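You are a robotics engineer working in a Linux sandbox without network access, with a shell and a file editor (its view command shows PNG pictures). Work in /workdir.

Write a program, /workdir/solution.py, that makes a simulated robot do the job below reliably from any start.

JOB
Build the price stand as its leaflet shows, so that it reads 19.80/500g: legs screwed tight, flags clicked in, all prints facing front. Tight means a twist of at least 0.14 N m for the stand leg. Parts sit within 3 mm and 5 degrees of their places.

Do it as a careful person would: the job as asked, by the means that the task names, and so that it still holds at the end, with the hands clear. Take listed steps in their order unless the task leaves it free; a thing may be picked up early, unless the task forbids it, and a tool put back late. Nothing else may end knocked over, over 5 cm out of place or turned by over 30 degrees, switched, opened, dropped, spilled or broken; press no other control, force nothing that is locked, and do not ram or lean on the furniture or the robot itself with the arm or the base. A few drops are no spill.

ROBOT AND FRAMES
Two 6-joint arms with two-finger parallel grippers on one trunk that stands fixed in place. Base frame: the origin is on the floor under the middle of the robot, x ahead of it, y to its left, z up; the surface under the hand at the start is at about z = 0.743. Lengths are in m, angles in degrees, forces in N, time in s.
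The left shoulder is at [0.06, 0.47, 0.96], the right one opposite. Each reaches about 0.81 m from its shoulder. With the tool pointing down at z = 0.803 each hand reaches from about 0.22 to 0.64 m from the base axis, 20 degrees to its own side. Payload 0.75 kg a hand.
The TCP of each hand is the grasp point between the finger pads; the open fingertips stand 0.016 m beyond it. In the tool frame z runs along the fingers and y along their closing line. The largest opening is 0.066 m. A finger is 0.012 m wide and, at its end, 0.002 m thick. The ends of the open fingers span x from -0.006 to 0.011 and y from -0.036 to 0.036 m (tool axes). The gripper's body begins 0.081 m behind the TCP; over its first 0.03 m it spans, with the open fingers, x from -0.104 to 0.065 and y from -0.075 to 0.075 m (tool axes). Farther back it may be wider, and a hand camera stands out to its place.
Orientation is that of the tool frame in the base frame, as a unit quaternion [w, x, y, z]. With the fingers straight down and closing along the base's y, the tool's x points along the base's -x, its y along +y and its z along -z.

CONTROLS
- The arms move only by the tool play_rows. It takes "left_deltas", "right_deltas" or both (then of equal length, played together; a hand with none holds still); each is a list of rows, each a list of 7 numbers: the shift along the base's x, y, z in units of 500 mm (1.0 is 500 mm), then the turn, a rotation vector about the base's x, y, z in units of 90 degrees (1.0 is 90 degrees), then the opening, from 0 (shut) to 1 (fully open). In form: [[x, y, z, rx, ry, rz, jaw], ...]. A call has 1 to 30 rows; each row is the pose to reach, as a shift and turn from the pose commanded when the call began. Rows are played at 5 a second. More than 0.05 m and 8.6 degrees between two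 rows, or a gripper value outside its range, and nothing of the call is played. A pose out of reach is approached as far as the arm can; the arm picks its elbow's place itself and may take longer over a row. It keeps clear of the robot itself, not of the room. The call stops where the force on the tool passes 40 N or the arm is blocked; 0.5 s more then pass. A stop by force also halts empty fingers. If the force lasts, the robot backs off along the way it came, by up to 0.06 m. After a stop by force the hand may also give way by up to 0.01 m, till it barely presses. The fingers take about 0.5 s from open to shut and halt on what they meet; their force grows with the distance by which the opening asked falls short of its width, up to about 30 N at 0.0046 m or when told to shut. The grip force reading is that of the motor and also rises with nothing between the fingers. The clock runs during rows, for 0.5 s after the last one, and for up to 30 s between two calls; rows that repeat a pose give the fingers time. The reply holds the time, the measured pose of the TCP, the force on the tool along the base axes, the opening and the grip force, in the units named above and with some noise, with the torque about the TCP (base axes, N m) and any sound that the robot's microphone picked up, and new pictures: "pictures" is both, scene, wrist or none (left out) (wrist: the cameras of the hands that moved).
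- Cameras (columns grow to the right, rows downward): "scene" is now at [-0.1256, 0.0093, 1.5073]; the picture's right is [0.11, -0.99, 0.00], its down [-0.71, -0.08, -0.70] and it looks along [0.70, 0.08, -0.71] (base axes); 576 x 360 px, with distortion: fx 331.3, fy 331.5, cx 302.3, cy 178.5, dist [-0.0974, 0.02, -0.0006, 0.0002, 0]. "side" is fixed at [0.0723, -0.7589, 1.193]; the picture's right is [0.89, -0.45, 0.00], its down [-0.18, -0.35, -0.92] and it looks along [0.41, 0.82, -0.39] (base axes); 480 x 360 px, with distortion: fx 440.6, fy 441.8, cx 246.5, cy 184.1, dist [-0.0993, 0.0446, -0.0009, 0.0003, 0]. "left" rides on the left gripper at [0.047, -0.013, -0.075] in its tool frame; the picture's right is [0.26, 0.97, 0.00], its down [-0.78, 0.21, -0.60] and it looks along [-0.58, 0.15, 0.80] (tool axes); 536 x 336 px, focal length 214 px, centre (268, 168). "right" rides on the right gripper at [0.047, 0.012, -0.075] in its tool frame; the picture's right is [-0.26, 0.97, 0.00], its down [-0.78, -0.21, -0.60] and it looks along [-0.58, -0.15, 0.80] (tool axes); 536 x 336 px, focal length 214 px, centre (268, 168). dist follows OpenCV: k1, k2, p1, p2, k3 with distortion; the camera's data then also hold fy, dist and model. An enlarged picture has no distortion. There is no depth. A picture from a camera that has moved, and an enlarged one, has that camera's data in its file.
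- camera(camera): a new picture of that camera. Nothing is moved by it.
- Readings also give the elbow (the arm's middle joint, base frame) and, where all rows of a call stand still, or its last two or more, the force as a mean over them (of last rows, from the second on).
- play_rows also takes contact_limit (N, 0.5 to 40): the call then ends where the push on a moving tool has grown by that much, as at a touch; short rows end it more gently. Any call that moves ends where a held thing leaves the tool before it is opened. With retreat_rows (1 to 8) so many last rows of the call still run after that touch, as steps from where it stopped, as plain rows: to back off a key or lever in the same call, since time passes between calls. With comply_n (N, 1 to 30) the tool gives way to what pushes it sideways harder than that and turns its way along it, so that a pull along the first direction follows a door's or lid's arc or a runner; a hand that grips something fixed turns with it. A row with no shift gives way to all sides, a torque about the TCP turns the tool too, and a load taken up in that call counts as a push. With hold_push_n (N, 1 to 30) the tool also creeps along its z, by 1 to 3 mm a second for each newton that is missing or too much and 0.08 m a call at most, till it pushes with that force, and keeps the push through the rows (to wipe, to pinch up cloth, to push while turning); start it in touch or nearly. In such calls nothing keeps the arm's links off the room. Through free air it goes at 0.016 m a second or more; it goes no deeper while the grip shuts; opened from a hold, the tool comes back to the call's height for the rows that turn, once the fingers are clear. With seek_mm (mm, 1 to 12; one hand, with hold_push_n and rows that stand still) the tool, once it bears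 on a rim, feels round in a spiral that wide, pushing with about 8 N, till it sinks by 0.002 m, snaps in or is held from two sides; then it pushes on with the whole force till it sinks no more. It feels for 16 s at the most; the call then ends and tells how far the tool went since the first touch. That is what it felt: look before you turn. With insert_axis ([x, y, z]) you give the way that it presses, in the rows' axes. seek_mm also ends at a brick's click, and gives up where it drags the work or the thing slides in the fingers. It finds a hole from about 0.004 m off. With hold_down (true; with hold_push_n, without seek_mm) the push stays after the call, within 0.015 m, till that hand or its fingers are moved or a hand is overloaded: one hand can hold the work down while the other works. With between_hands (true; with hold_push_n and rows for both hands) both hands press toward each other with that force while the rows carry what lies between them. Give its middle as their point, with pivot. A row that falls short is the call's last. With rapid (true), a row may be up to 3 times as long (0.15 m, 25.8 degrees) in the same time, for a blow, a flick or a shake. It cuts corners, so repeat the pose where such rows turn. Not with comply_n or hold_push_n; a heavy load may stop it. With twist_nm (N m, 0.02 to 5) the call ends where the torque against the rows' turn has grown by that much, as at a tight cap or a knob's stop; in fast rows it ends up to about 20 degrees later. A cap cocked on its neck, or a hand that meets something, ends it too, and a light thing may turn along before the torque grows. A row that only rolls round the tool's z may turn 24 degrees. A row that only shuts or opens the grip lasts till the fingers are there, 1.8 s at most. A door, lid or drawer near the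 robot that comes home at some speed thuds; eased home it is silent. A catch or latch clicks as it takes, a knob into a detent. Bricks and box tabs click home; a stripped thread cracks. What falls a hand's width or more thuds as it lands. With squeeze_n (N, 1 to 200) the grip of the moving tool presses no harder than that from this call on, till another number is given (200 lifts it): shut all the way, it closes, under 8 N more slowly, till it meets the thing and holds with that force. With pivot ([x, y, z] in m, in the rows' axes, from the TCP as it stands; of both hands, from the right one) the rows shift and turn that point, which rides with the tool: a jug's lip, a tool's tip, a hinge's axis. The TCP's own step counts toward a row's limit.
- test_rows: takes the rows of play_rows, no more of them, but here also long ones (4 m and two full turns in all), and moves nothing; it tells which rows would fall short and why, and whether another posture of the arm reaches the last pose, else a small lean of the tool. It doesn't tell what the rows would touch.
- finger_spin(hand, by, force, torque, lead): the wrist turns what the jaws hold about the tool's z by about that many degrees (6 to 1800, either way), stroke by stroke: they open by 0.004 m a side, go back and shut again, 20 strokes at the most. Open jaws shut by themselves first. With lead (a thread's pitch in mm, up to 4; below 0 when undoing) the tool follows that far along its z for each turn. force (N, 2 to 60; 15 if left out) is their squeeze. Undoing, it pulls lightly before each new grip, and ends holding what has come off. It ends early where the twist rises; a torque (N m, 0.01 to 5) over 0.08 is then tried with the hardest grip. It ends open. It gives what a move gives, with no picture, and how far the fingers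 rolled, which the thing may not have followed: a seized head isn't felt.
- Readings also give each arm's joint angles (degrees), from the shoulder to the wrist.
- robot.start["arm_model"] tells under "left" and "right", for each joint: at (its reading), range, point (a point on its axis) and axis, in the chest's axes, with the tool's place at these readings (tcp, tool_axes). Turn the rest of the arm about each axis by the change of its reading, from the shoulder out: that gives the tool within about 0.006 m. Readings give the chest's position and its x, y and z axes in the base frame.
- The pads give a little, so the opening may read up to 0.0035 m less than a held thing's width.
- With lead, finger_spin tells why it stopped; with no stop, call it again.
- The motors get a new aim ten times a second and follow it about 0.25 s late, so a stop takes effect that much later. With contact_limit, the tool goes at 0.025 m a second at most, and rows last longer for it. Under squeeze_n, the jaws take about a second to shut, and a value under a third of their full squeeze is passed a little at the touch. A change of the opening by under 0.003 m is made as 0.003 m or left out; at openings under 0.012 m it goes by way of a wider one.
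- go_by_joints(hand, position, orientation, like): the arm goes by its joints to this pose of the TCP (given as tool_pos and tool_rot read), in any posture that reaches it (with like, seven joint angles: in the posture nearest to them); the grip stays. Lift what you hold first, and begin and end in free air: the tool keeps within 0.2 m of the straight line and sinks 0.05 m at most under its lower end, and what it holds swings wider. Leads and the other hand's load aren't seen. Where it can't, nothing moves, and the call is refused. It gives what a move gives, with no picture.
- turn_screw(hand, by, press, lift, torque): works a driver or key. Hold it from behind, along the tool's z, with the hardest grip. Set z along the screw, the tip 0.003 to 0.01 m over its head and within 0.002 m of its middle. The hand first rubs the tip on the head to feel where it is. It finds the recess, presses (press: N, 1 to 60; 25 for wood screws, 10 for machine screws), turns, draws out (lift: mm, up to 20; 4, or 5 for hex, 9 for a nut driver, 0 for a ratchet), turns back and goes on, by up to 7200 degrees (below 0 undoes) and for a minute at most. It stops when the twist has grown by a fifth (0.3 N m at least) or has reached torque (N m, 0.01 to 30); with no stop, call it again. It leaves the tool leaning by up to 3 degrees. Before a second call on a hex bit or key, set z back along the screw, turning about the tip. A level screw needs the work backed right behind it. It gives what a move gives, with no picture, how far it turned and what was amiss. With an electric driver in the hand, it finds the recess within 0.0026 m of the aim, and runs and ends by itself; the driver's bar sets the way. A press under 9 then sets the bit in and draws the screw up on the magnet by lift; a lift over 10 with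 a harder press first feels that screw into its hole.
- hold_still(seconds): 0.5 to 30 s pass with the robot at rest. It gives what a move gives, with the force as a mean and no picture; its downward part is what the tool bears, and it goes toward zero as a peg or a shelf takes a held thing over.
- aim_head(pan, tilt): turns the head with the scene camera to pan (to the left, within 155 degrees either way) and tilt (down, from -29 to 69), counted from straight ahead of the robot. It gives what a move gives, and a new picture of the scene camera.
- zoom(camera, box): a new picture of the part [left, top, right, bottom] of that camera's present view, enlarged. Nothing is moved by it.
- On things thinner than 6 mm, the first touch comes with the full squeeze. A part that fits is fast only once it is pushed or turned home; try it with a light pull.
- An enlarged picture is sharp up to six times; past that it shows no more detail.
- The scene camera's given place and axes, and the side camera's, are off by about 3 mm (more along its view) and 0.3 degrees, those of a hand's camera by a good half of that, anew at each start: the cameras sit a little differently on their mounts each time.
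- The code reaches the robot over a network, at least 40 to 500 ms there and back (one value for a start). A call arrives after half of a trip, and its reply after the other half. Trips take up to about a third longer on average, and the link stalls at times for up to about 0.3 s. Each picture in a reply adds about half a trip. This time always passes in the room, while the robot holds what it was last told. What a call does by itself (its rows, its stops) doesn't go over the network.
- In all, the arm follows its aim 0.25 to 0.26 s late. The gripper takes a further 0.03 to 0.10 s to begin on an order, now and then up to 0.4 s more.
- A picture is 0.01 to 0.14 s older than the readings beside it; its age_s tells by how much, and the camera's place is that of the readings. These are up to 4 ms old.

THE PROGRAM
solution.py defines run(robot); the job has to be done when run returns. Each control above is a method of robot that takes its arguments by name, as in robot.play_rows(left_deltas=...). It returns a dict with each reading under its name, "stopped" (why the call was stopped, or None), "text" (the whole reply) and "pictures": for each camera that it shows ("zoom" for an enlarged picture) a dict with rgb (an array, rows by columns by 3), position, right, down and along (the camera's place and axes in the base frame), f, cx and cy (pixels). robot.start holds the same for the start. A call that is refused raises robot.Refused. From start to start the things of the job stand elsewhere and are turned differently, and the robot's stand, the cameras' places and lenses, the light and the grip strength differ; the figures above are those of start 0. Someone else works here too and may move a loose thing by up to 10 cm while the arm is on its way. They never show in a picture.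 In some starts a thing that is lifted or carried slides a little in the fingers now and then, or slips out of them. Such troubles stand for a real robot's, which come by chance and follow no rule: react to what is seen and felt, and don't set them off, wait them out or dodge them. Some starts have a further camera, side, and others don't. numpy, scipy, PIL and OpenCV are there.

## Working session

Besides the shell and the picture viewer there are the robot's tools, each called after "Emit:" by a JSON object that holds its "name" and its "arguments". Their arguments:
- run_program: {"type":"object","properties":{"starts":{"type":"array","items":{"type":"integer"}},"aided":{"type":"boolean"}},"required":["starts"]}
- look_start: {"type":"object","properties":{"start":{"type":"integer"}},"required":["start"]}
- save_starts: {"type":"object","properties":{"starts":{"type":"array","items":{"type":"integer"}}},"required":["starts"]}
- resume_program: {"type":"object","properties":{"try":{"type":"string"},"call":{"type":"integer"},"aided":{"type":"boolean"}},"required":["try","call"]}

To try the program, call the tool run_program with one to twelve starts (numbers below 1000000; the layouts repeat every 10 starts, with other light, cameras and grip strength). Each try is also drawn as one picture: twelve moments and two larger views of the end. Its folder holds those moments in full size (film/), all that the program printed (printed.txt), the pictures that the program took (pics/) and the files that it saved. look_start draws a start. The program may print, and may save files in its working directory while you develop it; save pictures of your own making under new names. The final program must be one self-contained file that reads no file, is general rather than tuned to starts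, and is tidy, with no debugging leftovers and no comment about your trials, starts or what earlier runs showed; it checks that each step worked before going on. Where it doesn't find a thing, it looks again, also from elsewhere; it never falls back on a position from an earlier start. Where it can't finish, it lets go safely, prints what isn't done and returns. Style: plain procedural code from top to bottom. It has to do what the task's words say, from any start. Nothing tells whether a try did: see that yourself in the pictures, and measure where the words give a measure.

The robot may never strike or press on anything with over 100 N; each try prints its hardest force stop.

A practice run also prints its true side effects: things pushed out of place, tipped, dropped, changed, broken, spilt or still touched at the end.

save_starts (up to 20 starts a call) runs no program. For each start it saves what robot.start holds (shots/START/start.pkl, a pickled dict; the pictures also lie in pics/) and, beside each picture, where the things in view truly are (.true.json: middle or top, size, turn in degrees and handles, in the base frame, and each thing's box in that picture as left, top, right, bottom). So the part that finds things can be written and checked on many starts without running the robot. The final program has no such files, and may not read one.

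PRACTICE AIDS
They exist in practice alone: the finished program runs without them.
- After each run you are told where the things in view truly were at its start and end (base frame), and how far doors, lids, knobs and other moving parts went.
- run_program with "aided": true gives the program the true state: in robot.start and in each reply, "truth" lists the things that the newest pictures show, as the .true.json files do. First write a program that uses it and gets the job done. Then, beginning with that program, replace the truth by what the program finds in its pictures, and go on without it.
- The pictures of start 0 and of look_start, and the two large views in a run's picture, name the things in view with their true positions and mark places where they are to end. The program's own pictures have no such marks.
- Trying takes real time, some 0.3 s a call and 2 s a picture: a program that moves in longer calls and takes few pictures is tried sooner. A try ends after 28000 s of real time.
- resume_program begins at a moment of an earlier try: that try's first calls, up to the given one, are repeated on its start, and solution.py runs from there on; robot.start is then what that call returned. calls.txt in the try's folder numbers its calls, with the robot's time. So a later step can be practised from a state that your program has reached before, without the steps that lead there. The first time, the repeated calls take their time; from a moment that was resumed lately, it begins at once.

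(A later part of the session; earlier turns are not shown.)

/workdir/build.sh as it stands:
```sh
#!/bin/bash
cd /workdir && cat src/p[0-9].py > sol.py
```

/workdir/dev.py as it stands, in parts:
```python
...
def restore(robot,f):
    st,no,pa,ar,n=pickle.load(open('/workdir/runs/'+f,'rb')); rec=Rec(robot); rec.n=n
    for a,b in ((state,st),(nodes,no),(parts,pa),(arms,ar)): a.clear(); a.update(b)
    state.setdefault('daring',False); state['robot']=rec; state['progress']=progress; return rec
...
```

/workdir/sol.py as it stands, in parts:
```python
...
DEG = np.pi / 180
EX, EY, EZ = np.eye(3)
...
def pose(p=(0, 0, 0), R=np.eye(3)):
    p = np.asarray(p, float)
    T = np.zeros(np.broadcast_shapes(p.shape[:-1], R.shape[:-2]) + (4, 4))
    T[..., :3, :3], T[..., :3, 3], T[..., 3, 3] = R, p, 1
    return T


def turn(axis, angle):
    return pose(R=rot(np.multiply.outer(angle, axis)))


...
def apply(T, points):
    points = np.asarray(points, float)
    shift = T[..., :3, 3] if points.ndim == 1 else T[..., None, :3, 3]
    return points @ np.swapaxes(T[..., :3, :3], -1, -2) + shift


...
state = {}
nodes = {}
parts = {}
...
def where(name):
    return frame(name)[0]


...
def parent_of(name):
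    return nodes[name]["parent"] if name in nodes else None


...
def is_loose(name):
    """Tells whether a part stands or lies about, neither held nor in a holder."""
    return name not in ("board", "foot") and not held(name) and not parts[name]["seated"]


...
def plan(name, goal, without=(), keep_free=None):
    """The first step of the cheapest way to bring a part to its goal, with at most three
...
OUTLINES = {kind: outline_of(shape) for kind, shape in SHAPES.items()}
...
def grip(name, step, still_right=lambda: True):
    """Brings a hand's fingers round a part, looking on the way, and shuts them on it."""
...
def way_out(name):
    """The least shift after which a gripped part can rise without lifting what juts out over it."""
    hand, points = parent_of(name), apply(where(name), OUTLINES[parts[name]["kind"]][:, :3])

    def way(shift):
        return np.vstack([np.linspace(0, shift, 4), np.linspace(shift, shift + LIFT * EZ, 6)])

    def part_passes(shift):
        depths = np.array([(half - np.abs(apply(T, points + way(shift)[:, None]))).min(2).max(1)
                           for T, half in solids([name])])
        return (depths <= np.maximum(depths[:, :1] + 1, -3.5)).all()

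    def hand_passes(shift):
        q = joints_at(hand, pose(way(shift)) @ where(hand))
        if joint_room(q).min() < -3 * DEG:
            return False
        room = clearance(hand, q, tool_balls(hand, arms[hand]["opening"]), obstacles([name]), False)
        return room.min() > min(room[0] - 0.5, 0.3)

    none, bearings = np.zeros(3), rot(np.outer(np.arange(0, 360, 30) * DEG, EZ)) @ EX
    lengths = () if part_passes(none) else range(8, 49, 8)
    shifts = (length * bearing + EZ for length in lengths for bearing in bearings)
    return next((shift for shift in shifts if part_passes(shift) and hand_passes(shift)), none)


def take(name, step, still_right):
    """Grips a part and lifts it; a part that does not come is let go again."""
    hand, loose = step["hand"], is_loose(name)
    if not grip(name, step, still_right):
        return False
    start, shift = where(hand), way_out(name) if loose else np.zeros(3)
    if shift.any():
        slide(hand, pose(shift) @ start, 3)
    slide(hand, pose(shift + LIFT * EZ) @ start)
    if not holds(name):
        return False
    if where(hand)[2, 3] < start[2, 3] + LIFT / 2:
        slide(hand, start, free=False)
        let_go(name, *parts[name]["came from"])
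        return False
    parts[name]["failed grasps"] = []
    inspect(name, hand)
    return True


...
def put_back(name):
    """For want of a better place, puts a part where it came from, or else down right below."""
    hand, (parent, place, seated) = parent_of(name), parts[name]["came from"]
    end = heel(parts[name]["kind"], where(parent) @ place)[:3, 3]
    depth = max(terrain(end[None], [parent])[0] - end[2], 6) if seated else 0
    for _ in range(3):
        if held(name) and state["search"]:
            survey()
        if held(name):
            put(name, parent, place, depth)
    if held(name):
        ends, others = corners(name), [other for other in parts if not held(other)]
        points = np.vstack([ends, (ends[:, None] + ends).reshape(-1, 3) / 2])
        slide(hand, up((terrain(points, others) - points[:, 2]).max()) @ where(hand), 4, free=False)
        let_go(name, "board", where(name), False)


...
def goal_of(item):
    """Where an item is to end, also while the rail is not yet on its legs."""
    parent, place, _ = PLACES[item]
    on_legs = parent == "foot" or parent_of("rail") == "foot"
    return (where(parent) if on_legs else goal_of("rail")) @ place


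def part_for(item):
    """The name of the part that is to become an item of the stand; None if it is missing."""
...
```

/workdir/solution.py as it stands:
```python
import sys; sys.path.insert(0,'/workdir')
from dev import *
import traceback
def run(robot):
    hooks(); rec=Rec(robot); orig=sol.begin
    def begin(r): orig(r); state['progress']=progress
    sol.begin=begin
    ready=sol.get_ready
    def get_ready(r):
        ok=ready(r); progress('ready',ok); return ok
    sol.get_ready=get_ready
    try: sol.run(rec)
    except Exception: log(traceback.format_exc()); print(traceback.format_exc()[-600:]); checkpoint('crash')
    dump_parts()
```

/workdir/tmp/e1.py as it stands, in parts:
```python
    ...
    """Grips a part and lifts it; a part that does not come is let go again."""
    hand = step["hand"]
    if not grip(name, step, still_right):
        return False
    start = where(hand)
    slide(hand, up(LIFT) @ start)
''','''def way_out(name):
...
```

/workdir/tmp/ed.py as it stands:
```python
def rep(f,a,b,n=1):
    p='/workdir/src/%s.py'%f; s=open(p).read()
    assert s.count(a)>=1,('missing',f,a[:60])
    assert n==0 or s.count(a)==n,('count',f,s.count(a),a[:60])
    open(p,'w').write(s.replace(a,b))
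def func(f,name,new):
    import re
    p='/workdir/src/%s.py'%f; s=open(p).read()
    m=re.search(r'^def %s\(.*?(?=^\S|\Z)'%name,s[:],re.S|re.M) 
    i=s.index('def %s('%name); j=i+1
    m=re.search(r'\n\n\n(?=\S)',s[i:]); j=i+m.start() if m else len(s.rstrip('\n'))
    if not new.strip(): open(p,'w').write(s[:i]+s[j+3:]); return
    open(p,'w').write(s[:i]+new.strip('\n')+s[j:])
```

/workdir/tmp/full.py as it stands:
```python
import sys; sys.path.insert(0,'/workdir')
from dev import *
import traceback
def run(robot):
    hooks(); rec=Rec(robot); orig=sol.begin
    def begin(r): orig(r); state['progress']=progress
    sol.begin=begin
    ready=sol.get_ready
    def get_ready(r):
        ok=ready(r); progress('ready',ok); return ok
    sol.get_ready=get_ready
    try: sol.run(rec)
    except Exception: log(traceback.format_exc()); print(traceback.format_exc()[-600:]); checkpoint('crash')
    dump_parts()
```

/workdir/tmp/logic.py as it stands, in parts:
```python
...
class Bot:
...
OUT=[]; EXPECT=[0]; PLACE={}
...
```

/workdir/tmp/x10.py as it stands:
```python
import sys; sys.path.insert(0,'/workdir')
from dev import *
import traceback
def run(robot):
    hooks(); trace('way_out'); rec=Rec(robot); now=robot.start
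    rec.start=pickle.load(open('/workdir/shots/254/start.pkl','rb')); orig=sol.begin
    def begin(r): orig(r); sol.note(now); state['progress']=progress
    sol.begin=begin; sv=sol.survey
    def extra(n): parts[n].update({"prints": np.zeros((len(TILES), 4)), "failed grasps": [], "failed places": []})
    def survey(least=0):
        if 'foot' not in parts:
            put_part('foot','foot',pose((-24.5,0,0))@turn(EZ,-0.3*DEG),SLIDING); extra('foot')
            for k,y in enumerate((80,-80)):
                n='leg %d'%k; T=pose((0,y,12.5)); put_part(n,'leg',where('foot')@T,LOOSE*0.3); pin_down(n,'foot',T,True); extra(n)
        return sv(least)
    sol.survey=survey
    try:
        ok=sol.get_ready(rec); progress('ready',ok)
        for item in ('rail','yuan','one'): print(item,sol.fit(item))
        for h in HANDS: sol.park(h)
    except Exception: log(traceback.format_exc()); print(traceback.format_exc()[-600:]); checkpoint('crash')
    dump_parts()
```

```bash
cd /workdir/tmp; cat > e3.py <<'E'
from ed import *
rep('p6','''    hand, points = parent_of(name), apply(where(name), OUTLINES[parts[name]["kind"]][:, :3])

    def way(shift):''','''    hand, (parent, place, seated) = parent_of(name), parts[name]["came from"]
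    points = apply(where(parent) @ place, OUTLINES[parts[name]["kind"]][:, :3])

    def way(shift):''')
rep('p6','''    lengths = () if part_passes(none) else range(8, 49, 8)''','''    lengths = () if seated or part_passes(none) else range(8, 49, 8)''')
rep('p6','''    hand, loose = step["hand"], is_loose(name)
    if not grip(name, step, still_right):
        return False
    start, shift = where(hand), way_out(name) if loose else np.zeros(3)
''','''    hand = step["hand"]
    if not grip(name, step, still_right):
        return False
    start, shift = where(hand), way_out(name)
''')
E
python3 e3.py; cd ..; ./build.sh; awk 'length>100' sol.py; sed -n '/^def way_out/,/^def best_alike/p' sol.py
cat > tmp/d8.py <<'E'
"""way_out for tiles standing at various depths under the rail"""
from logic import *
import logic
os.chdir('/workdir/tmp/w')
for dy,dx,yaw in ((165,-13,0),(160,-15,0),(155,-15,0),(150,-25,20),(158,-40,90),(172,-25,0),(120,-50,0),(-160,-25,0),(-155,-30,40)):
    a=restore(Bot(),'051_start254/ck_rail.pkl'); state.update(robot=Bot(),reply=dict(clock=0),progress=lambda *a:0); OUT.clear()
    n=part_for('yuan'); nodes[n]['T']=pose((dx,dy,28))@turn(EZ,yaw*DEG)
    z=part_for('zero'); nodes[z]['T']=pose((60,-60,28))
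    s=plan(n,goal_of('yuan'))
    if s: sol.take(n,s,lambda:True)
    print((dx,dy,yaw),bool(s),OUT)
E
./py tmp/d8.py
```

```text
def way_out(name):
    """The least shift after which a gripped part can rise without lifting what juts out over it."""
    hand, (parent, place, seated) = parent_of(name), parts[name]["came from"]
    points = apply(where(parent) @ place, OUTLINES[parts[name]["kind"]][:, :3])

    def way(shift):
        return np.vstack([np.linspace(0, shift, 4), np.linspace(shift, shift + LIFT * EZ, 6)])

    def part_passes(shift):
        depths = np.array([(half - np.abs(apply(T, points + way(shift)[:, None]))).min(2).max(1)
                           for T, half in solids([name])])
        return (depths <= np.maximum(depths[:, :1] + 1, -3.5)).all()

    def hand_passes(shift):
        q = joints_at(hand, pose(way(shift)) @ where(hand))
        if joint_room(q).min() < -3 * DEG:
            return False
        room = clearance(hand, q, tool_balls(hand, arms[hand]["opening"]), obstacles([name]), False)
        return room.min() > min(room[0] - 0.5, 0.3)

    none, bearings = np.zeros(3), rot(np.outer(np.arange(0, 360, 30) * DEG, EZ)) @ EX
    lengths = () if seated or part_passes(none) else range(8, 49, 8)
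    shifts = (length * bearing + EZ for length in lengths for bearing in bearings)
    return next((shift for shift in shifts if part_passes(shift) and hand_passes(shift)), none)


def take(name, step, still_right):
    """Grips a part and lifts it; a part that does not come is let go again."""
    hand = step["hand"]
    if not grip(name, step, still_right):
        return False
    start, shift = where(hand), way_out(name)
    if shift.any():
        slide(hand, pose(shift) @ start, 3)
    slide(hand, pose(shift + LIFT * EZ) @ start)
    if not holds(name):
        return False
    if where(hand)[2, 3] < start[2, 3] + LIFT / 2:
        slide(hand, start, free=False)
        let_go(name, *parts[name]["came from"])
        return False
    parts[name]["failed grasps"] = []
    inspect(name, hand)
    return True


def best_alike(name, goal):Traceback (most recent call last):
  File "/workdir/tmp/d8.py", line 6, in <module>
    a=restore(Bot(),'051_start254/ck_rail.pkl'); state.update(robot=Bot(),reply=dict(clock=0),progress=lambda *a:0); OUT.clear()
  File "/workdir/dev.py", line 141, in restore
    st,no,pa,ar,n=pickle.load(open('/workdir/runs/'+f,'rb')); rec=Rec(robot); rec.n=n
                                                                  ~~~^^^^^^^
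  File "/workdir/dev.py", line 58, in __init__
    def __init__(s,robot): s.robot=robot; s.start=robot.start; s.Refused=robot.Refused; s.log=[]; s.n=0
                                                  ^^^^^^^^^^^
AttributeError: 'Bot' object has no attribute 'start'
```

```bash
cd /workdir; sed -i "s/^os.chdir('\/workdir\/tmp\/w')/os.chdir('\/workdir\/tmp\/w'); Bot.start={}/" tmp/d8.py; ./py tmp/d8.py; (timeout 540 ./py tmp/lay.py r 0 20 1 > tmp/l1.txt 2>&1 &) ; sleep 2; tail -12 tmp/lay.py
```

```text
(-13, 165, 0) True ['l', 'OUT[7. 4.]']
(-15, 160, 0) True ['l', 'OUT[0. 8.]']
(-15, 155, 0) True ['l', 'OUT[ 8. 14.]']
(-25, 150, 20) False []
(-40, 158, 90) True ['l']
(-25, 172, 0) True ['l']
(-50, 120, 0) True ['l', 'OUT[-4.  7.]']
(-25, -160, 0) True ['r', 'OUT[ -8. -14.]']
(-30, -155, 40) True ['r', 'OUT[-14.  -8.]']
                if min(np.linalg.norm((base-shoulder(h))[:2]) for h in HANDS)>690: continue
            if gap(kind,T,boxes)>(12 if kind.startswith('tile') else 4) and overlap(kind,T,boxes)<0: nodes[n]['T']=T; out.append(tag); break
    return [o for o in out if o]
def one(seed):
    os.makedirs('/workdir/tmp/w/l%d'%seed,exist_ok=True); os.chdir('/workdir/tmp/w/l%d'%seed); open('log.txt','w'); setup(33); OUT.clear(); t=time.time(); LEAN[0]=0
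    mv=scatter(np.random.default_rng(seed)); checkpoint('ready')
    try: res=sol.build()
    except Exception: res=traceback.format_exc()[-700:]
    if res: checkpoint('end')
    print(seed,'ok' if not res else 'FAIL '+str(res[0] if isinstance(res,list) else res),'grips',sum(o in('l','r') for o in OUT),'T?'*OUT.count('T?'),' '.join(mv),'%.0fs'%(time.time()-t),flush=True)
if __name__=='__main__':
    for seed in (range(*map(int,sys.argv[2:])) if sys.argv[1]=='r' else map(int,sys.argv[1:])): one(seed)
```

```bash
cd /workdir; sed -i "s/hooks(); trace('way_out'); /hooks(); /" tmp/x10.py; cp tmp/x10.py solution.py; sed -n '393,396p' runs/048_start254/calls.txt
```

```text
393 828.7 s play_rows
394 829.1 s zoom
395 829.9 s zoom
396 834.0 s play_rows
```

Emit:
{"name": "resume_program", "arguments": {"try": "048_start254", "call": 395}}

```text
start 254: the program ran to its end; ended at 1049 s after 131 calls; force stops 0; side effects: none; picture: runs/053_start254/film.png
truly, at the start (base frame, m): tile rail middle [0.535, 0.09, 0.768], turned -90.0 degrees; yuan tile middle [0.446, -0.072, 0.779], turned 141.0 degrees; number one tile middle [0.486, 0.245, 0.779], turned 69.0 degrees; number nine tile middle [0.603, -0.225, 0.761], turned -165.0 degrees; point tile middle [0.571, -0.135, 0.78], turned -90.0 degrees; number eight tile middle [0.371, 0.37, 0.771], turned -50.0 degrees; number zero tile middle [0.376, -0.051, 0.779], turned -173.0 degrees; weight tile middle [0.455, 0.315, 0.78], turned -90.0 degrees; red name card middle [0.595, 0.09, 0.814], turned -90.0 degrees; stand leg middle [0.355, 0.245, 0.782], turned -90.0 degrees; stand leg middle [0.373, -0.084, 0.763], turned -20.0 degrees; orange star flag middle [0.33, 0.15, 0.832], turned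 -90.0 degrees; green round flag middle [0.33, 0.03, 0.831], turned -90.0 degrees; number five tile middle [0.339, -0.135, 0.78], turned -90.0 degrees; clear divider middle [0.39, -0.26, 0.79], turned 0.0 degrees; number three tile middle [0.397, 0.315, 0.78], turned -90.0 degrees
truly, at the end (base frame, m): tile rail middle [0.431, 0.089, 0.83], turned -90.0 degrees; yuan tile middle [0.422, 0.191, 0.861], turned -90.0 degrees; number one tile middle [0.423, 0.157, 0.861], turned -90.0 degrees; number nine tile middle [0.603, -0.225, 0.761], turned -165.0 degrees; point tile middle [0.572, -0.135, 0.78], turned -90.0 degrees; number eight tile middle [0.371, 0.37, 0.771], turned -50.0 degrees; number zero tile middle [0.396, 0.239, 0.779], turned -90.0 degrees; weight tile middle [0.456, 0.315, 0.78], turned -90.0 degrees; red name card middle [0.596, 0.09, 0.814], turned -90.0 degrees; stand leg middle [0.432, 0.169, 0.795], turned -6.0 degrees; stand leg middle [0.431, 0.009, 0.795], turned -62.0 degrees; orange star flag middle [0.331, 0.15, 0.832], turned -90.0 degrees; green round flag middle [0.331, 0.03, 0.831], turned -90.0 degrees; purple price tag middle [0.335, -0.45, 0.768], turned -90.0 degrees; clear divider middle [0.39, -0.374, 0.79], turned 0.0 degrees; green price tag middle [0.383, -0.45, 0.768], turned -90.0 degrees
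rail True
yuan True
one True
```

```bash
cd /workdir; grep -E "adopt.*rail|way_out ->|fit |grip ->|lose" runs/053_start254/log.txt | cut -c1-120; grep -m1 -A18 "PROGRESS ready" runs/053_start254/log.txt | grep -E "yuan|rail"; sleep 420; cat tmp/l1.txt | cut -c1-160
```

```text
## 20 t=844 adopt {kind=rail rest=foot mark=2.03}
# 49 t=914 fit rail
# 49 fit -> True cpu 0
# 49 t=914 fit yuan
## 65 grip -> True cpu 2
## 65 way_out -> [ 8.   13.86  1.  ] cpu 0
# 92 fit -> True cpu 5
# 92 t=983 fit one
## 107 grip -> True cpu 1
## 107 way_out -> [0. 0. 0.] cpu 0
# 130 fit -> True cpu 3
   part rail foot [ 0.   0.4 62.  -0.  -0.   0.1]  
   part tile30 5 board [ 147.5 -314.7   10.9   31.4   55.   -72.5]  yuan
   part tile30 6 board [-14.3 159.   28.3  -0.   -0.6   0.2]  yuan
0 ok grips 18  B(455,-10) lL(-107,133) yua(203,259) one(26,-162) nin(182,-243) eig(-202,151) zer(198,195) 20s
1 ok grips 20  B(455,40) lL(-114,139) rL(-122,-160) yua(-179,71) one(-12,-153) nin(-203,-160) eig(-76,-129) zer(171,101) 25s
2 FAIL one grips 7  B(455,-110) lL(-118,148) yua(38,147) one(198,-48L) nin(194,-109) eig(200,268) zer(-33,-157) 210s
3 ok grips 24  B(505,-60) rail(74,-12,0) lL(-91,134) rL(-123,-162) yua(-92,23) one(205,-232) nin(191,-319) eig(-41,-155) zer(-139,-23) 37s
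4 FAIL yuan grips 6  B(455,90) lL(-99,164) yua(180,35) one(187,231) nin(-65,136) eig(193,188) zer(-9,142) 19s
5 FAIL yuan grips 3  B(455,-110) rL(-101,-144) yua(185,-76) one(200,-206) nin(-182,-318) eig(176,223) zer(-197,20) 13s
6 ok grips 19  B(455,-10) rL(-118,-154) yua(36,-125) one(-203,102) nin(188,-193) eig(-88,103) zer(-188,-186) 20s
7 ok grips 16  B(455,-10) yua(-189,214) one(-193,-245) nin(-203,139) eig(-186,-302) zer(-194,77L) 23s
8 ok grips 18  B(455,-60) yua(200,-248) one(-197,94) nin(-178,-304) eig(-180,266) zer(178,-115) 23s
9 ok grips 21  B(455,90) lL(-92,145) yua(174,-265) one(-9,164) nin(71,168) eig(-183,-243) zer(-6,137) 29s
10 ok grips 20  B(455,-60) lL(-85,142) rL(-81,-155) yua(-20,-155) one(-134,-137) nin(-187,62) eig(190,-147) zer(195,262) 28s
11 ok grips 22  B(505,40) rail(78,3,179) lL(-104,148) rL(-114,-136) yua(-116,-300) one(-198,-223) nin(-23,160L) eig(-190,-101) zer(150,147) 50s
12 ok grips 20  B(455,90) lL(-118,162) yua(-197,257) one(123,133) nin(80,-278) eig(-16,165) zer(-202,-277L) 35s
```

```bash
cd /workdir; cp tmp/full.py solution.py
```

```text
(no output)
```

Emit:
{"name": "run_program", "arguments": {"starts": [261,262,263,265,266,267,269,278]}}

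```text
start 261: the program ran to its end; ended at 1772 s after 1126 calls; force stops 0; side effects: none; picture: runs/054_start261/film.png
truly, at the start (base frame, m): tile rail middle [0.535, -0.01, 0.768], turned -90.0 degrees; yuan tile middle [0.414, -0.189, 0.779], turned 123.0 degrees; number one tile middle [0.659, 0.212, 0.748], turned -84.0 degrees; number nine tile middle [0.527, -0.188, 0.779], turned -118.0 degrees; point tile middle [0.571, -0.235, 0.78], turned -90.0 degrees; number eight tile middle [0.471, 0.266, 0.771], turned -22.0 degrees; number zero tile middle [0.308, -0.139, 0.779], turned -67.0 degrees; weight tile middle [0.455, 0.215, 0.78], turned -90.0 degrees; red name card middle [0.595, -0.01, 0.814], turned -90.0 degrees; stand leg middle [0.359, 0.123, 0.762], turned -84.0 degrees; stand leg middle [0.369, -0.157, 0.762], turned -70.0 degrees; orange star flag middle [0.33, 0.05, 0.832], turned -90.0 degrees; green round flag middle [0.33, -0.07, 0.831], turned -90.0 degrees; clear divider middle [0.39, -0.36, 0.79], turned 0.0 degrees; clear divider middle [0.39, -0.398, 0.79], turned 0.0 degrees; number five tile middle [0.339, -0.235, 0.78], turned -90.0 degrees
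truly, at the end (base frame, m): tile rail middle [0.431, -0.01, 0.83], turned -90.0 degrees; yuan tile middle [0.422, 0.092, 0.861], turned -90.0 degrees; number one tile middle [0.422, 0.058, 0.861], turned -90.0 degrees; number nine tile middle [0.422, 0.024, 0.861], turned -90.0 degrees; point tile middle [0.421, -0.003, 0.861], turned -90.0 degrees; number eight tile middle [0.422, -0.03, 0.861], turned -90.0 degrees; number zero tile middle [0.421, -0.064, 0.861], turned -90.0 degrees; weight tile middle [0.422, -0.105, 0.861], turned -90.0 degrees; red name card middle [0.442, -0.01, 0.895], turned -90.0 degrees; stand leg middle [0.431, 0.07, 0.795], turned 41.0 degrees; stand leg middle [0.431, -0.09, 0.795], turned -73.0 degrees; orange star flag middle [0.431, 0.126, 0.913], turned -90.0 degrees; green round flag middle [0.43, -0.146, 0.911], turned -90.0 degrees; clear divider middle [0.39, -0.436, 0.79], turned 0.0 degrees; clear divider middle [0.39, -0.398, 0.79], turned 0.0 degrees; clear divider middle [0.39, -0.474, 0.79], turned 0.0 degrees

start 262: the program ran to its end; ended at 1488 s after 835 calls; force stops 0; side effects: none; picture: runs/054_start262/film.png
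truly, at the start (base frame, m): tile rail middle [0.535, 0.04, 0.768], turned -90.0 degrees; yuan tile middle [0.403, -0.245, 0.771], turned 63.0 degrees; number one tile middle [0.583, 0.203, 0.779], turned -119.0 degrees; number nine tile middle [0.417, -0.125, 0.779], turned -19.0 degrees; point tile middle [0.571, -0.185, 0.78], turned -90.0 degrees; number eight tile middle [0.279, -0.034, 0.768], turned 90.0 degrees; number zero tile middle [0.473, -0.24, 0.771], turned -164.0 degrees; weight tile middle [0.455, 0.265, 0.78], turned -90.0 degrees; red name card middle [0.595, 0.04, 0.814], turned -90.0 degrees; stand leg middle [0.329, 0.177, 0.762], turned -153.0 degrees; stand leg middle [0.344, -0.126, 0.762], turned -84.0 degrees; orange star flag middle [0.33, 0.1, 0.832], turned -90.0 degrees; green round flag middle [0.33, -0.02, 0.831], turned -90.0 degrees; number five tile middle [0.339, -0.185, 0.78], turned -90.0 degrees; stand foot middle [0.43, 0.04, 0.763], turned -90.0 degrees; number three tile middle [0.397, 0.265, 0.78], turned -90.0 degrees
truly, at the end (base frame, m): tile rail middle [0.429, 0.038, 0.83], turned -91.0 degrees; yuan tile middle [0.422, 0.14, 0.861], turned -91.0 degrees; number one tile middle [0.422, 0.106, 0.861], turned -91.0 degrees; number nine tile middle [0.421, 0.073, 0.861], turned -91.0 degrees; point tile middle [0.421, 0.046, 0.861], turned -91.0 degrees; number eight tile middle [0.42, 0.018, 0.861], turned -91.0 degrees; number zero tile middle [0.42, -0.015, 0.861], turned -91.0 degrees; weight tile middle [0.419, -0.056, 0.861], turned -91.0 degrees; red name card middle [0.44, 0.038, 0.895], turned -91.0 degrees; stand leg middle [0.431, 0.119, 0.795], turned 41.0 degrees; stand leg middle [0.428, -0.041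, 0.795], turned -67.0 degrees; orange star flag middle [0.432, 0.174, 0.913], turned -91.0 degrees; green round flag middle [0.427, -0.098, 0.911], turned -92.0 degrees; clear divider middle [0.39, -0.424, 0.79], turned 0.0 degrees; clear divider middle [0.39, -0.386, 0.79], turned 0.0 degrees; purple price tag middle [0.335, -0.5, 0.768], turned -90.0 degrees

start 263: the program ran to its end; ended at 1395 s after 926 calls; force stops 0; side effects: none; picture: runs/054_start263/film.png
truly, at the start (base frame, m): tile rail middle [0.535, -0.01, 0.768], turned -90.0 degrees; yuan tile middle [0.529, -0.32, 0.764], turned 161.0 degrees; number one tile middle [0.36, 0.278, 0.771], turned -127.0 degrees; number nine tile middle [0.303, -0.171, 0.779], turned 91.0 degrees; point tile middle [0.571, -0.235, 0.78], turned -90.0 degrees; number eight tile middle [0.251, 0.133, 0.745], turned 91.0 degrees; number zero tile middle [0.657, -0.208, 0.748], turned -79.0 degrees; weight tile middle [0.455, 0.215, 0.78], turned -90.0 degrees; red name card middle [0.595, -0.01, 0.814], turned -90.0 degrees; stand leg middle [0.355, 0.145, 0.782], turned -90.0 degrees; stand leg middle [0.355, -0.165, 0.782], turned -90.0 degrees; orange star flag middle [0.33, 0.05, 0.832], turned -90.0 degrees; green round flag middle [0.33, -0.07, 0.831], turned -90.0 degrees; number five tile middle [0.339, -0.235, 0.78], turned -90.0 degrees; number three tile middle [0.397, 0.215, 0.78], turned -90.0 degrees; stand foot middle [0.43, -0.01, 0.763], turned -90.0 degrees
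truly, at the end (base frame, m): tile rail middle [0.427, -0.012, 0.83], turned -91.0 degrees; yuan tile middle [0.421, 0.09, 0.861], turned -92.0 degrees; number one tile middle [0.42, 0.055, 0.861], turned -91.0 degrees; number nine tile middle [0.419, 0.022, 0.861], turned -91.0 degrees; point tile middle [0.419, -0.005, 0.861], turned -92.0 degrees; number eight tile middle [0.418, -0.032, 0.861], turned -91.0 degrees; number zero tile middle [0.417, -0.066, 0.861], turned -91.0 degrees; weight tile middle [0.416, -0.107, 0.861], turned -91.0 degrees; red name card middle [0.438, -0.013, 0.895], turned -92.0 degrees; stand leg middle [0.429, 0.068, 0.795], turned 147.0 degrees; stand leg middle [0.426, -0.092, 0.795], turned 86.0 degrees; orange star flag middle [0.431, 0.123, 0.913], turned -91.0 degrees; green round flag middle [0.424, -0.148, 0.911], turned -91.0 degrees; clear divider middle [0.39, -0.436, 0.79], turned 0.0 degrees; clear divider middle [0.39, -0.398, 0.79], turned 0.0 degrees; clear divider middle [0.39, -0.474, 0.79], turned 0.0 degrees

start 265: the program ran to its end; ended at 1640 s after 1080 calls; force stops 0; side effects: none; picture: runs/054_start265/film.png
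truly, at the start (base frame, m): tile rail middle [0.535, -0.11, 0.768], turned -90.0 degrees; yuan tile middle [0.504, -0.387, 0.771], turned -22.0 degrees; number one tile middle [0.578, 0.021, 0.779], turned 71.0 degrees; number nine tile middle [0.4, -0.419, 0.76], turned 14.0 degrees; point tile middle [0.571, -0.335, 0.78], turned -90.0 degrees; number eight tile middle [0.434, 0.053, 0.779], turned -72.0 degrees; number zero tile middle [0.431, -0.256, 0.779], turned 119.0 degrees; weight tile middle [0.455, 0.115, 0.78], turned -90.0 degrees; red name card middle [0.595, -0.11, 0.814], turned -90.0 degrees; stand leg middle [0.353, 0.032, 0.762], turned 161.0 degrees; stand leg middle [0.355, -0.265, 0.782], turned -90.0 degrees; orange star flag middle [0.33, -0.05, 0.832], turned -90.0 degrees; green round flag middle [0.33, -0.17, 0.831], turned -90.0 degrees; number three tile middle [0.397, 0.115, 0.78], turned -90.0 degrees; number five tile middle [0.339, -0.335, 0.78], turned -90.0 degrees; stand foot middle [0.43, -0.11, 0.763], turned -90.0 degrees
truly, at the end (base frame, m): tile rail middle [0.429, -0.111, 0.83], turned -89.0 degrees; yuan tile middle [0.418, -0.009, 0.861], turned -89.0 degrees; number one tile middle [0.419, -0.043, 0.861], turned -89.0 degrees; number nine tile middle [0.419, -0.076, 0.861], turned -89.0 degrees; point tile middle [0.42, -0.103, 0.861], turned -89.0 degrees; number eight tile middle [0.42, -0.13, 0.861], turned -89.0 degrees; number zero tile middle [0.421, -0.164, 0.861], turned -89.0 degrees; weight tile middle [0.421, -0.205, 0.861], turned -89.0 degrees; red name card middle [0.44, -0.11, 0.895], turned -89.0 degrees; stand leg middle [0.428, -0.03, 0.795], turned 133.0 degrees; stand leg middle [0.43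, -0.19, 0.795], turned 31.0 degrees; orange star flag middle [0.427, 0.025, 0.913], turned -89.0 degrees; green round flag middle [0.431, -0.247, 0.911], turned -89.0 degrees; clear divider middle [0.39, -0.46, 0.79], turned 0.0 degrees; number five tile middle [0.339, -0.335, 0.78], turned -90.0 degrees; clear divider middle [0.39, -0.498, 0.79], turned 0.0 degrees

start 266: the program ran to its end; ended at 1577 s after 950 calls; force stops 0; side effects: none; picture: runs/054_start266/film.png
truly, at the start (base frame, m): tile rail middle [0.535, -0.01, 0.768], turned -90.0 degrees; yuan tile middle [0.311, -0.184, 0.779], turned 46.0 degrees; number one tile middle [0.604, 0.117, 0.779], turned -179.0 degrees; number nine tile middle [0.328, -0.117, 0.779], turned -4.0 degrees; point tile middle [0.571, -0.235, 0.78], turned -90.0 degrees; number eight tile middle [0.298, 0.256, 0.771], turned 52.0 degrees; number zero tile middle [0.63, -0.329, 0.745], turned 5.0 degrees; weight tile middle [0.455, 0.215, 0.78], turned -90.0 degrees; red name card middle [0.595, -0.01, 0.814], turned -90.0 degrees; stand leg middle [0.366, 0.143, 0.762], turned -135.0 degrees; stand leg middle [0.355, -0.165, 0.782], turned -90.0 degrees; orange star flag middle [0.33, 0.05, 0.832], turned -90.0 degrees; green round flag middle [0.33, -0.07, 0.831], turned -90.0 degrees; number three tile middle [0.397, 0.215, 0.78], turned -90.0 degrees; number five tile middle [0.339, -0.235, 0.78], turned -90.0 degrees; stand foot middle [0.43, -0.01, 0.763], turned -90.0 degrees
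truly, at the end (base frame, m): tile rail middle [0.429, -0.01, 0.83], turned -91.0 degrees; yuan tile middle [0.422, 0.092, 0.861], turned -91.0 degrees; number one tile middle [0.421, 0.058, 0.861], turned -91.0 degrees; number nine tile middle [0.421, 0.025, 0.861], turned -91.0 degrees; point tile middle [0.42, -0.002, 0.861], turned -91.0 degrees; number eight tile middle [0.42, -0.03, 0.861], turned -91.0 degrees; number zero tile middle [0.42, -0.063, 0.861], turned -91.0 degrees; weight tile middle [0.419, -0.104, 0.861], turned -91.0 degrees; red name card middle [0.44, -0.01, 0.895], turned -91.0 degrees; stand leg middle [0.431, 0.07, 0.795], turned 46.0 degrees; stand leg middle [0.428, -0.09, 0.795], turned 176.0 degrees; orange star flag middle [0.432, 0.126, 0.913], turned -91.0 degrees; green round flag middle [0.427, -0.146, 0.911], turned -91.0 degrees; clear divider middle [0.389, -0.436, 0.79], turned 0.0 degrees; clear divider middle [0.389, -0.398, 0.79], turned 0.0 degrees; clear divider middle [0.389, -0.474, 0.79], turned 0.0 degrees

start 267: the program ran to its end; ended at 104 s after 70 calls; force stops 0; side effects: none; picture: runs/054_start267/film.png
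truly, at the start (base frame, m): tile rail middle [0.561, -0.051, 0.769], turned -91.0 degrees; yuan tile middle [0.475, -0.328, 0.771], turned 34.0 degrees; number one tile middle [0.612, 0.135, 0.78], turned 32.0 degrees; number nine tile middle [0.348, -0.069, 0.779], turned 88.0 degrees; point tile middle [0.621, -0.265, 0.781], turned -90.0 degrees; number eight tile middle [0.5, 0.132, 0.779], turned -10.0 degrees; number zero tile middle [0.588, -0.336, 0.771], turned 17.0 degrees; weight tile middle [0.505, 0.185, 0.78], turned -90.0 degrees; red name card middle [0.645, -0.04, 0.815], turned -90.0 degrees; stand leg middle [0.393, 0.122, 0.762], turned 94.0 degrees; stand leg middle [0.405, -0.195, 0.783], turned -90.0 degrees; orange star flag middle [0.38, 0.02, 0.833], turned -90.0 degrees; green round flag middle [0.38, -0.1, 0.831], turned -90.0 degrees; number five tile middle [0.389, -0.265, 0.78], turned -90.0 degrees; clear divider middle [0.44, -0.41, 0.79], turned 0.0 degrees; number three tile middle [0.447, 0.185, 0.78], turned -90.0 degrees
truly, at the end (base frame, m): tile rail middle [0.561, -0.051, 0.769], turned -91.0 degrees; yuan tile middle [0.475, -0.328, 0.771], turned 34.0 degrees; number one tile middle [0.612, 0.135, 0.78], turned 32.0 degrees; number nine tile middle [0.348, -0.069, 0.779], turned 88.0 degrees; point tile middle [0.621, -0.265, 0.781], turned -90.0 degrees; number eight tile middle [0.5, 0.132, 0.779], turned -10.0 degrees; number zero tile middle [0.588, -0.336, 0.771], turned 17.0 degrees; weight tile middle [0.505, 0.185, 0.78], turned -90.0 degrees; red name card middle [0.645, -0.04, 0.815], turned -90.0 degrees; stand leg middle [0.407, 0.032, 0.762], turned -162.0 degrees; stand leg middle [0.405, -0.195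, 0.783], turned -90.0 degrees; orange star flag middle [0.38, 0.02, 0.833], turned -90.0 degrees; green round flag middle [0.38, -0.1, 0.831], turned -90.0 degrees; clear divider middle [0.44, -0.448, 0.79], turned 0.0 degrees; clear divider middle [0.44, -0.41, 0.79], turned 0.0 degrees; clear divider middle [0.44, -0.486, 0.79], turned 0.0 degrees

start 269: the program ran to its end; ended at 1224 s after 876 calls; force stops 0; side effects: none; picture: runs/054_start269/film.png
truly, at the start (base frame, m): tile rail middle [0.535, 0.09, 0.768], turned -90.0 degrees; yuan tile middle [0.307, -0.115, 0.779], turned 69.0 degrees; number one tile middle [0.455, 0.262, 0.779], turned 42.0 degrees; number nine tile middle [0.298, -0.036, 0.779], turned 128.0 degrees; point tile middle [0.571, -0.135, 0.78], turned -90.0 degrees; number eight tile middle [0.535, 0.269, 0.779], turned 121.0 degrees; number zero tile middle [0.302, -0.159, 0.779], turned -99.0 degrees; weight tile middle [0.455, 0.315, 0.78], turned -90.0 degrees; red name card middle [0.595, 0.09, 0.814], turned -90.0 degrees; stand leg middle [0.354, 0.252, 0.762], turned -87.0 degrees; stand leg middle [0.378, -0.076, 0.764], turned 22.0 degrees; orange star flag middle [0.33, 0.15, 0.832], turned -90.0 degrees; green round flag middle [0.33, 0.03, 0.831], turned -90.0 degrees; number five tile middle [0.339, -0.135, 0.78], turned -90.0 degrees; clear divider middle [0.39, -0.26, 0.79], turned 0.0 degrees; clear divider middle [0.39, -0.298, 0.79], turned 0.0 degrees
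truly, at the end (base frame, m): tile rail middle [0.43, 0.09, 0.83], turned -90.0 degrees; yuan tile middle [0.421, 0.192, 0.861], turned -90.0 degrees; number one tile middle [0.421, 0.158, 0.861], turned -90.0 degrees; number nine tile middle [0.421, 0.124, 0.861], turned -90.0 degrees; point tile middle [0.421, 0.097, 0.861], turned -90.0 degrees; number eight tile middle [0.421, 0.07, 0.861], turned -90.0 degrees; number zero tile middle [0.421, 0.036, 0.861], turned -90.0 degrees; weight tile middle [0.421, -0.005, 0.861], turned -90.0 degrees; red name card middle [0.441, 0.09, 0.895], turned -90.0 degrees; stand leg middle [0.43, 0.17, 0.795], turned 148.0 degrees; stand leg middle [0.43, 0.01, 0.795], turned -112.0 degrees; orange star flag middle [0.43, 0.226, 0.913], turned -90.0 degrees; green round flag middle [0.43, -0.046, 0.911], turned -90.0 degrees; purple price tag middle [0.335, -0.45, 0.768], turned -90.0 degrees; clear divider middle [0.39, -0.374, 0.79], turned 0.0 degrees; clear divider middle [0.39, -0.336, 0.79], turned 0.0 degrees

start 278: the program ran to its end; ended at 1625 s after 1180 calls; force stops 0; side effects: none; picture: runs/054_start278/film.png
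truly, at the start (base frame, m): tile rail middle [0.582, 0.061, 0.768], turned 91.0 degrees; yuan tile middle [0.491, -0.185, 0.771], turned 48.0 degrees; number one tile middle [0.607, 0.268, 0.779], turned 5.0 degrees; number nine tile middle [0.417, 0.006, 0.779], turned 101.0 degrees; point tile middle [0.621, -0.135, 0.78], turned -90.0 degrees; number eight tile middle [0.348, 0.299, 0.779], turned 85.0 degrees; number zero tile middle [0.566, -0.208, 0.757], turned -120.0 degrees; weight tile middle [0.505, 0.315, 0.78], turned -90.0 degrees; red name card middle [0.645, 0.09, 0.814], turned -90.0 degrees; stand leg middle [0.404, 0.262, 0.762], turned -72.0 degrees; stand leg middle [0.405, -0.065, 0.782], turned -90.0 degrees; orange star flag middle [0.38, 0.15, 0.832], turned -90.0 degrees; green round flag middle [0.38, 0.03, 0.831], turned -90.0 degrees; number five tile middle [0.389, -0.135, 0.78], turned -90.0 degrees; clear divider middle [0.44, -0.26, 0.79], turned 0.0 degrees; clear divider middle [0.44, -0.298, 0.79], turned 0.0 degrees
truly, at the end (base frame, m): tile rail middle [0.48, 0.091, 0.83], turned -91.0 degrees; yuan tile middle [0.472, 0.193, 0.861], turned -91.0 degrees; number one tile middle [0.472, 0.159, 0.861], turned -91.0 degrees; number nine tile middle [0.472, 0.125, 0.861], turned -91.0 degrees; point tile middle [0.471, 0.098, 0.861], turned -91.0 degrees; number eight tile middle [0.471, 0.071, 0.861], turned -91.0 degrees; number zero tile middle [0.47, 0.037, 0.861], turned -91.0 degrees; weight tile middle [0.47, -0.004, 0.861], turned -91.0 degrees; red name card middle [0.491, 0.091, 0.895], turned -91.0 degrees; stand leg middle [0.481, 0.171, 0.795], turned 146.0 degrees; stand leg middle [0.479, 0.011, 0.795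], turned -132.0 degrees; orange star flag middle [0.482, 0.227, 0.913], turned -91.0 degrees; green round flag middle [0.478, -0.045, 0.911], turned -90.0 degrees; purple price tag middle [0.385, -0.45, 0.768], turned -90.0 degrees; clear divider middle [0.44, -0.374, 0.79], turned 0.0 degrees; clear divider middle [0.44, -0.336, 0.79], turned 0.0 degrees
```

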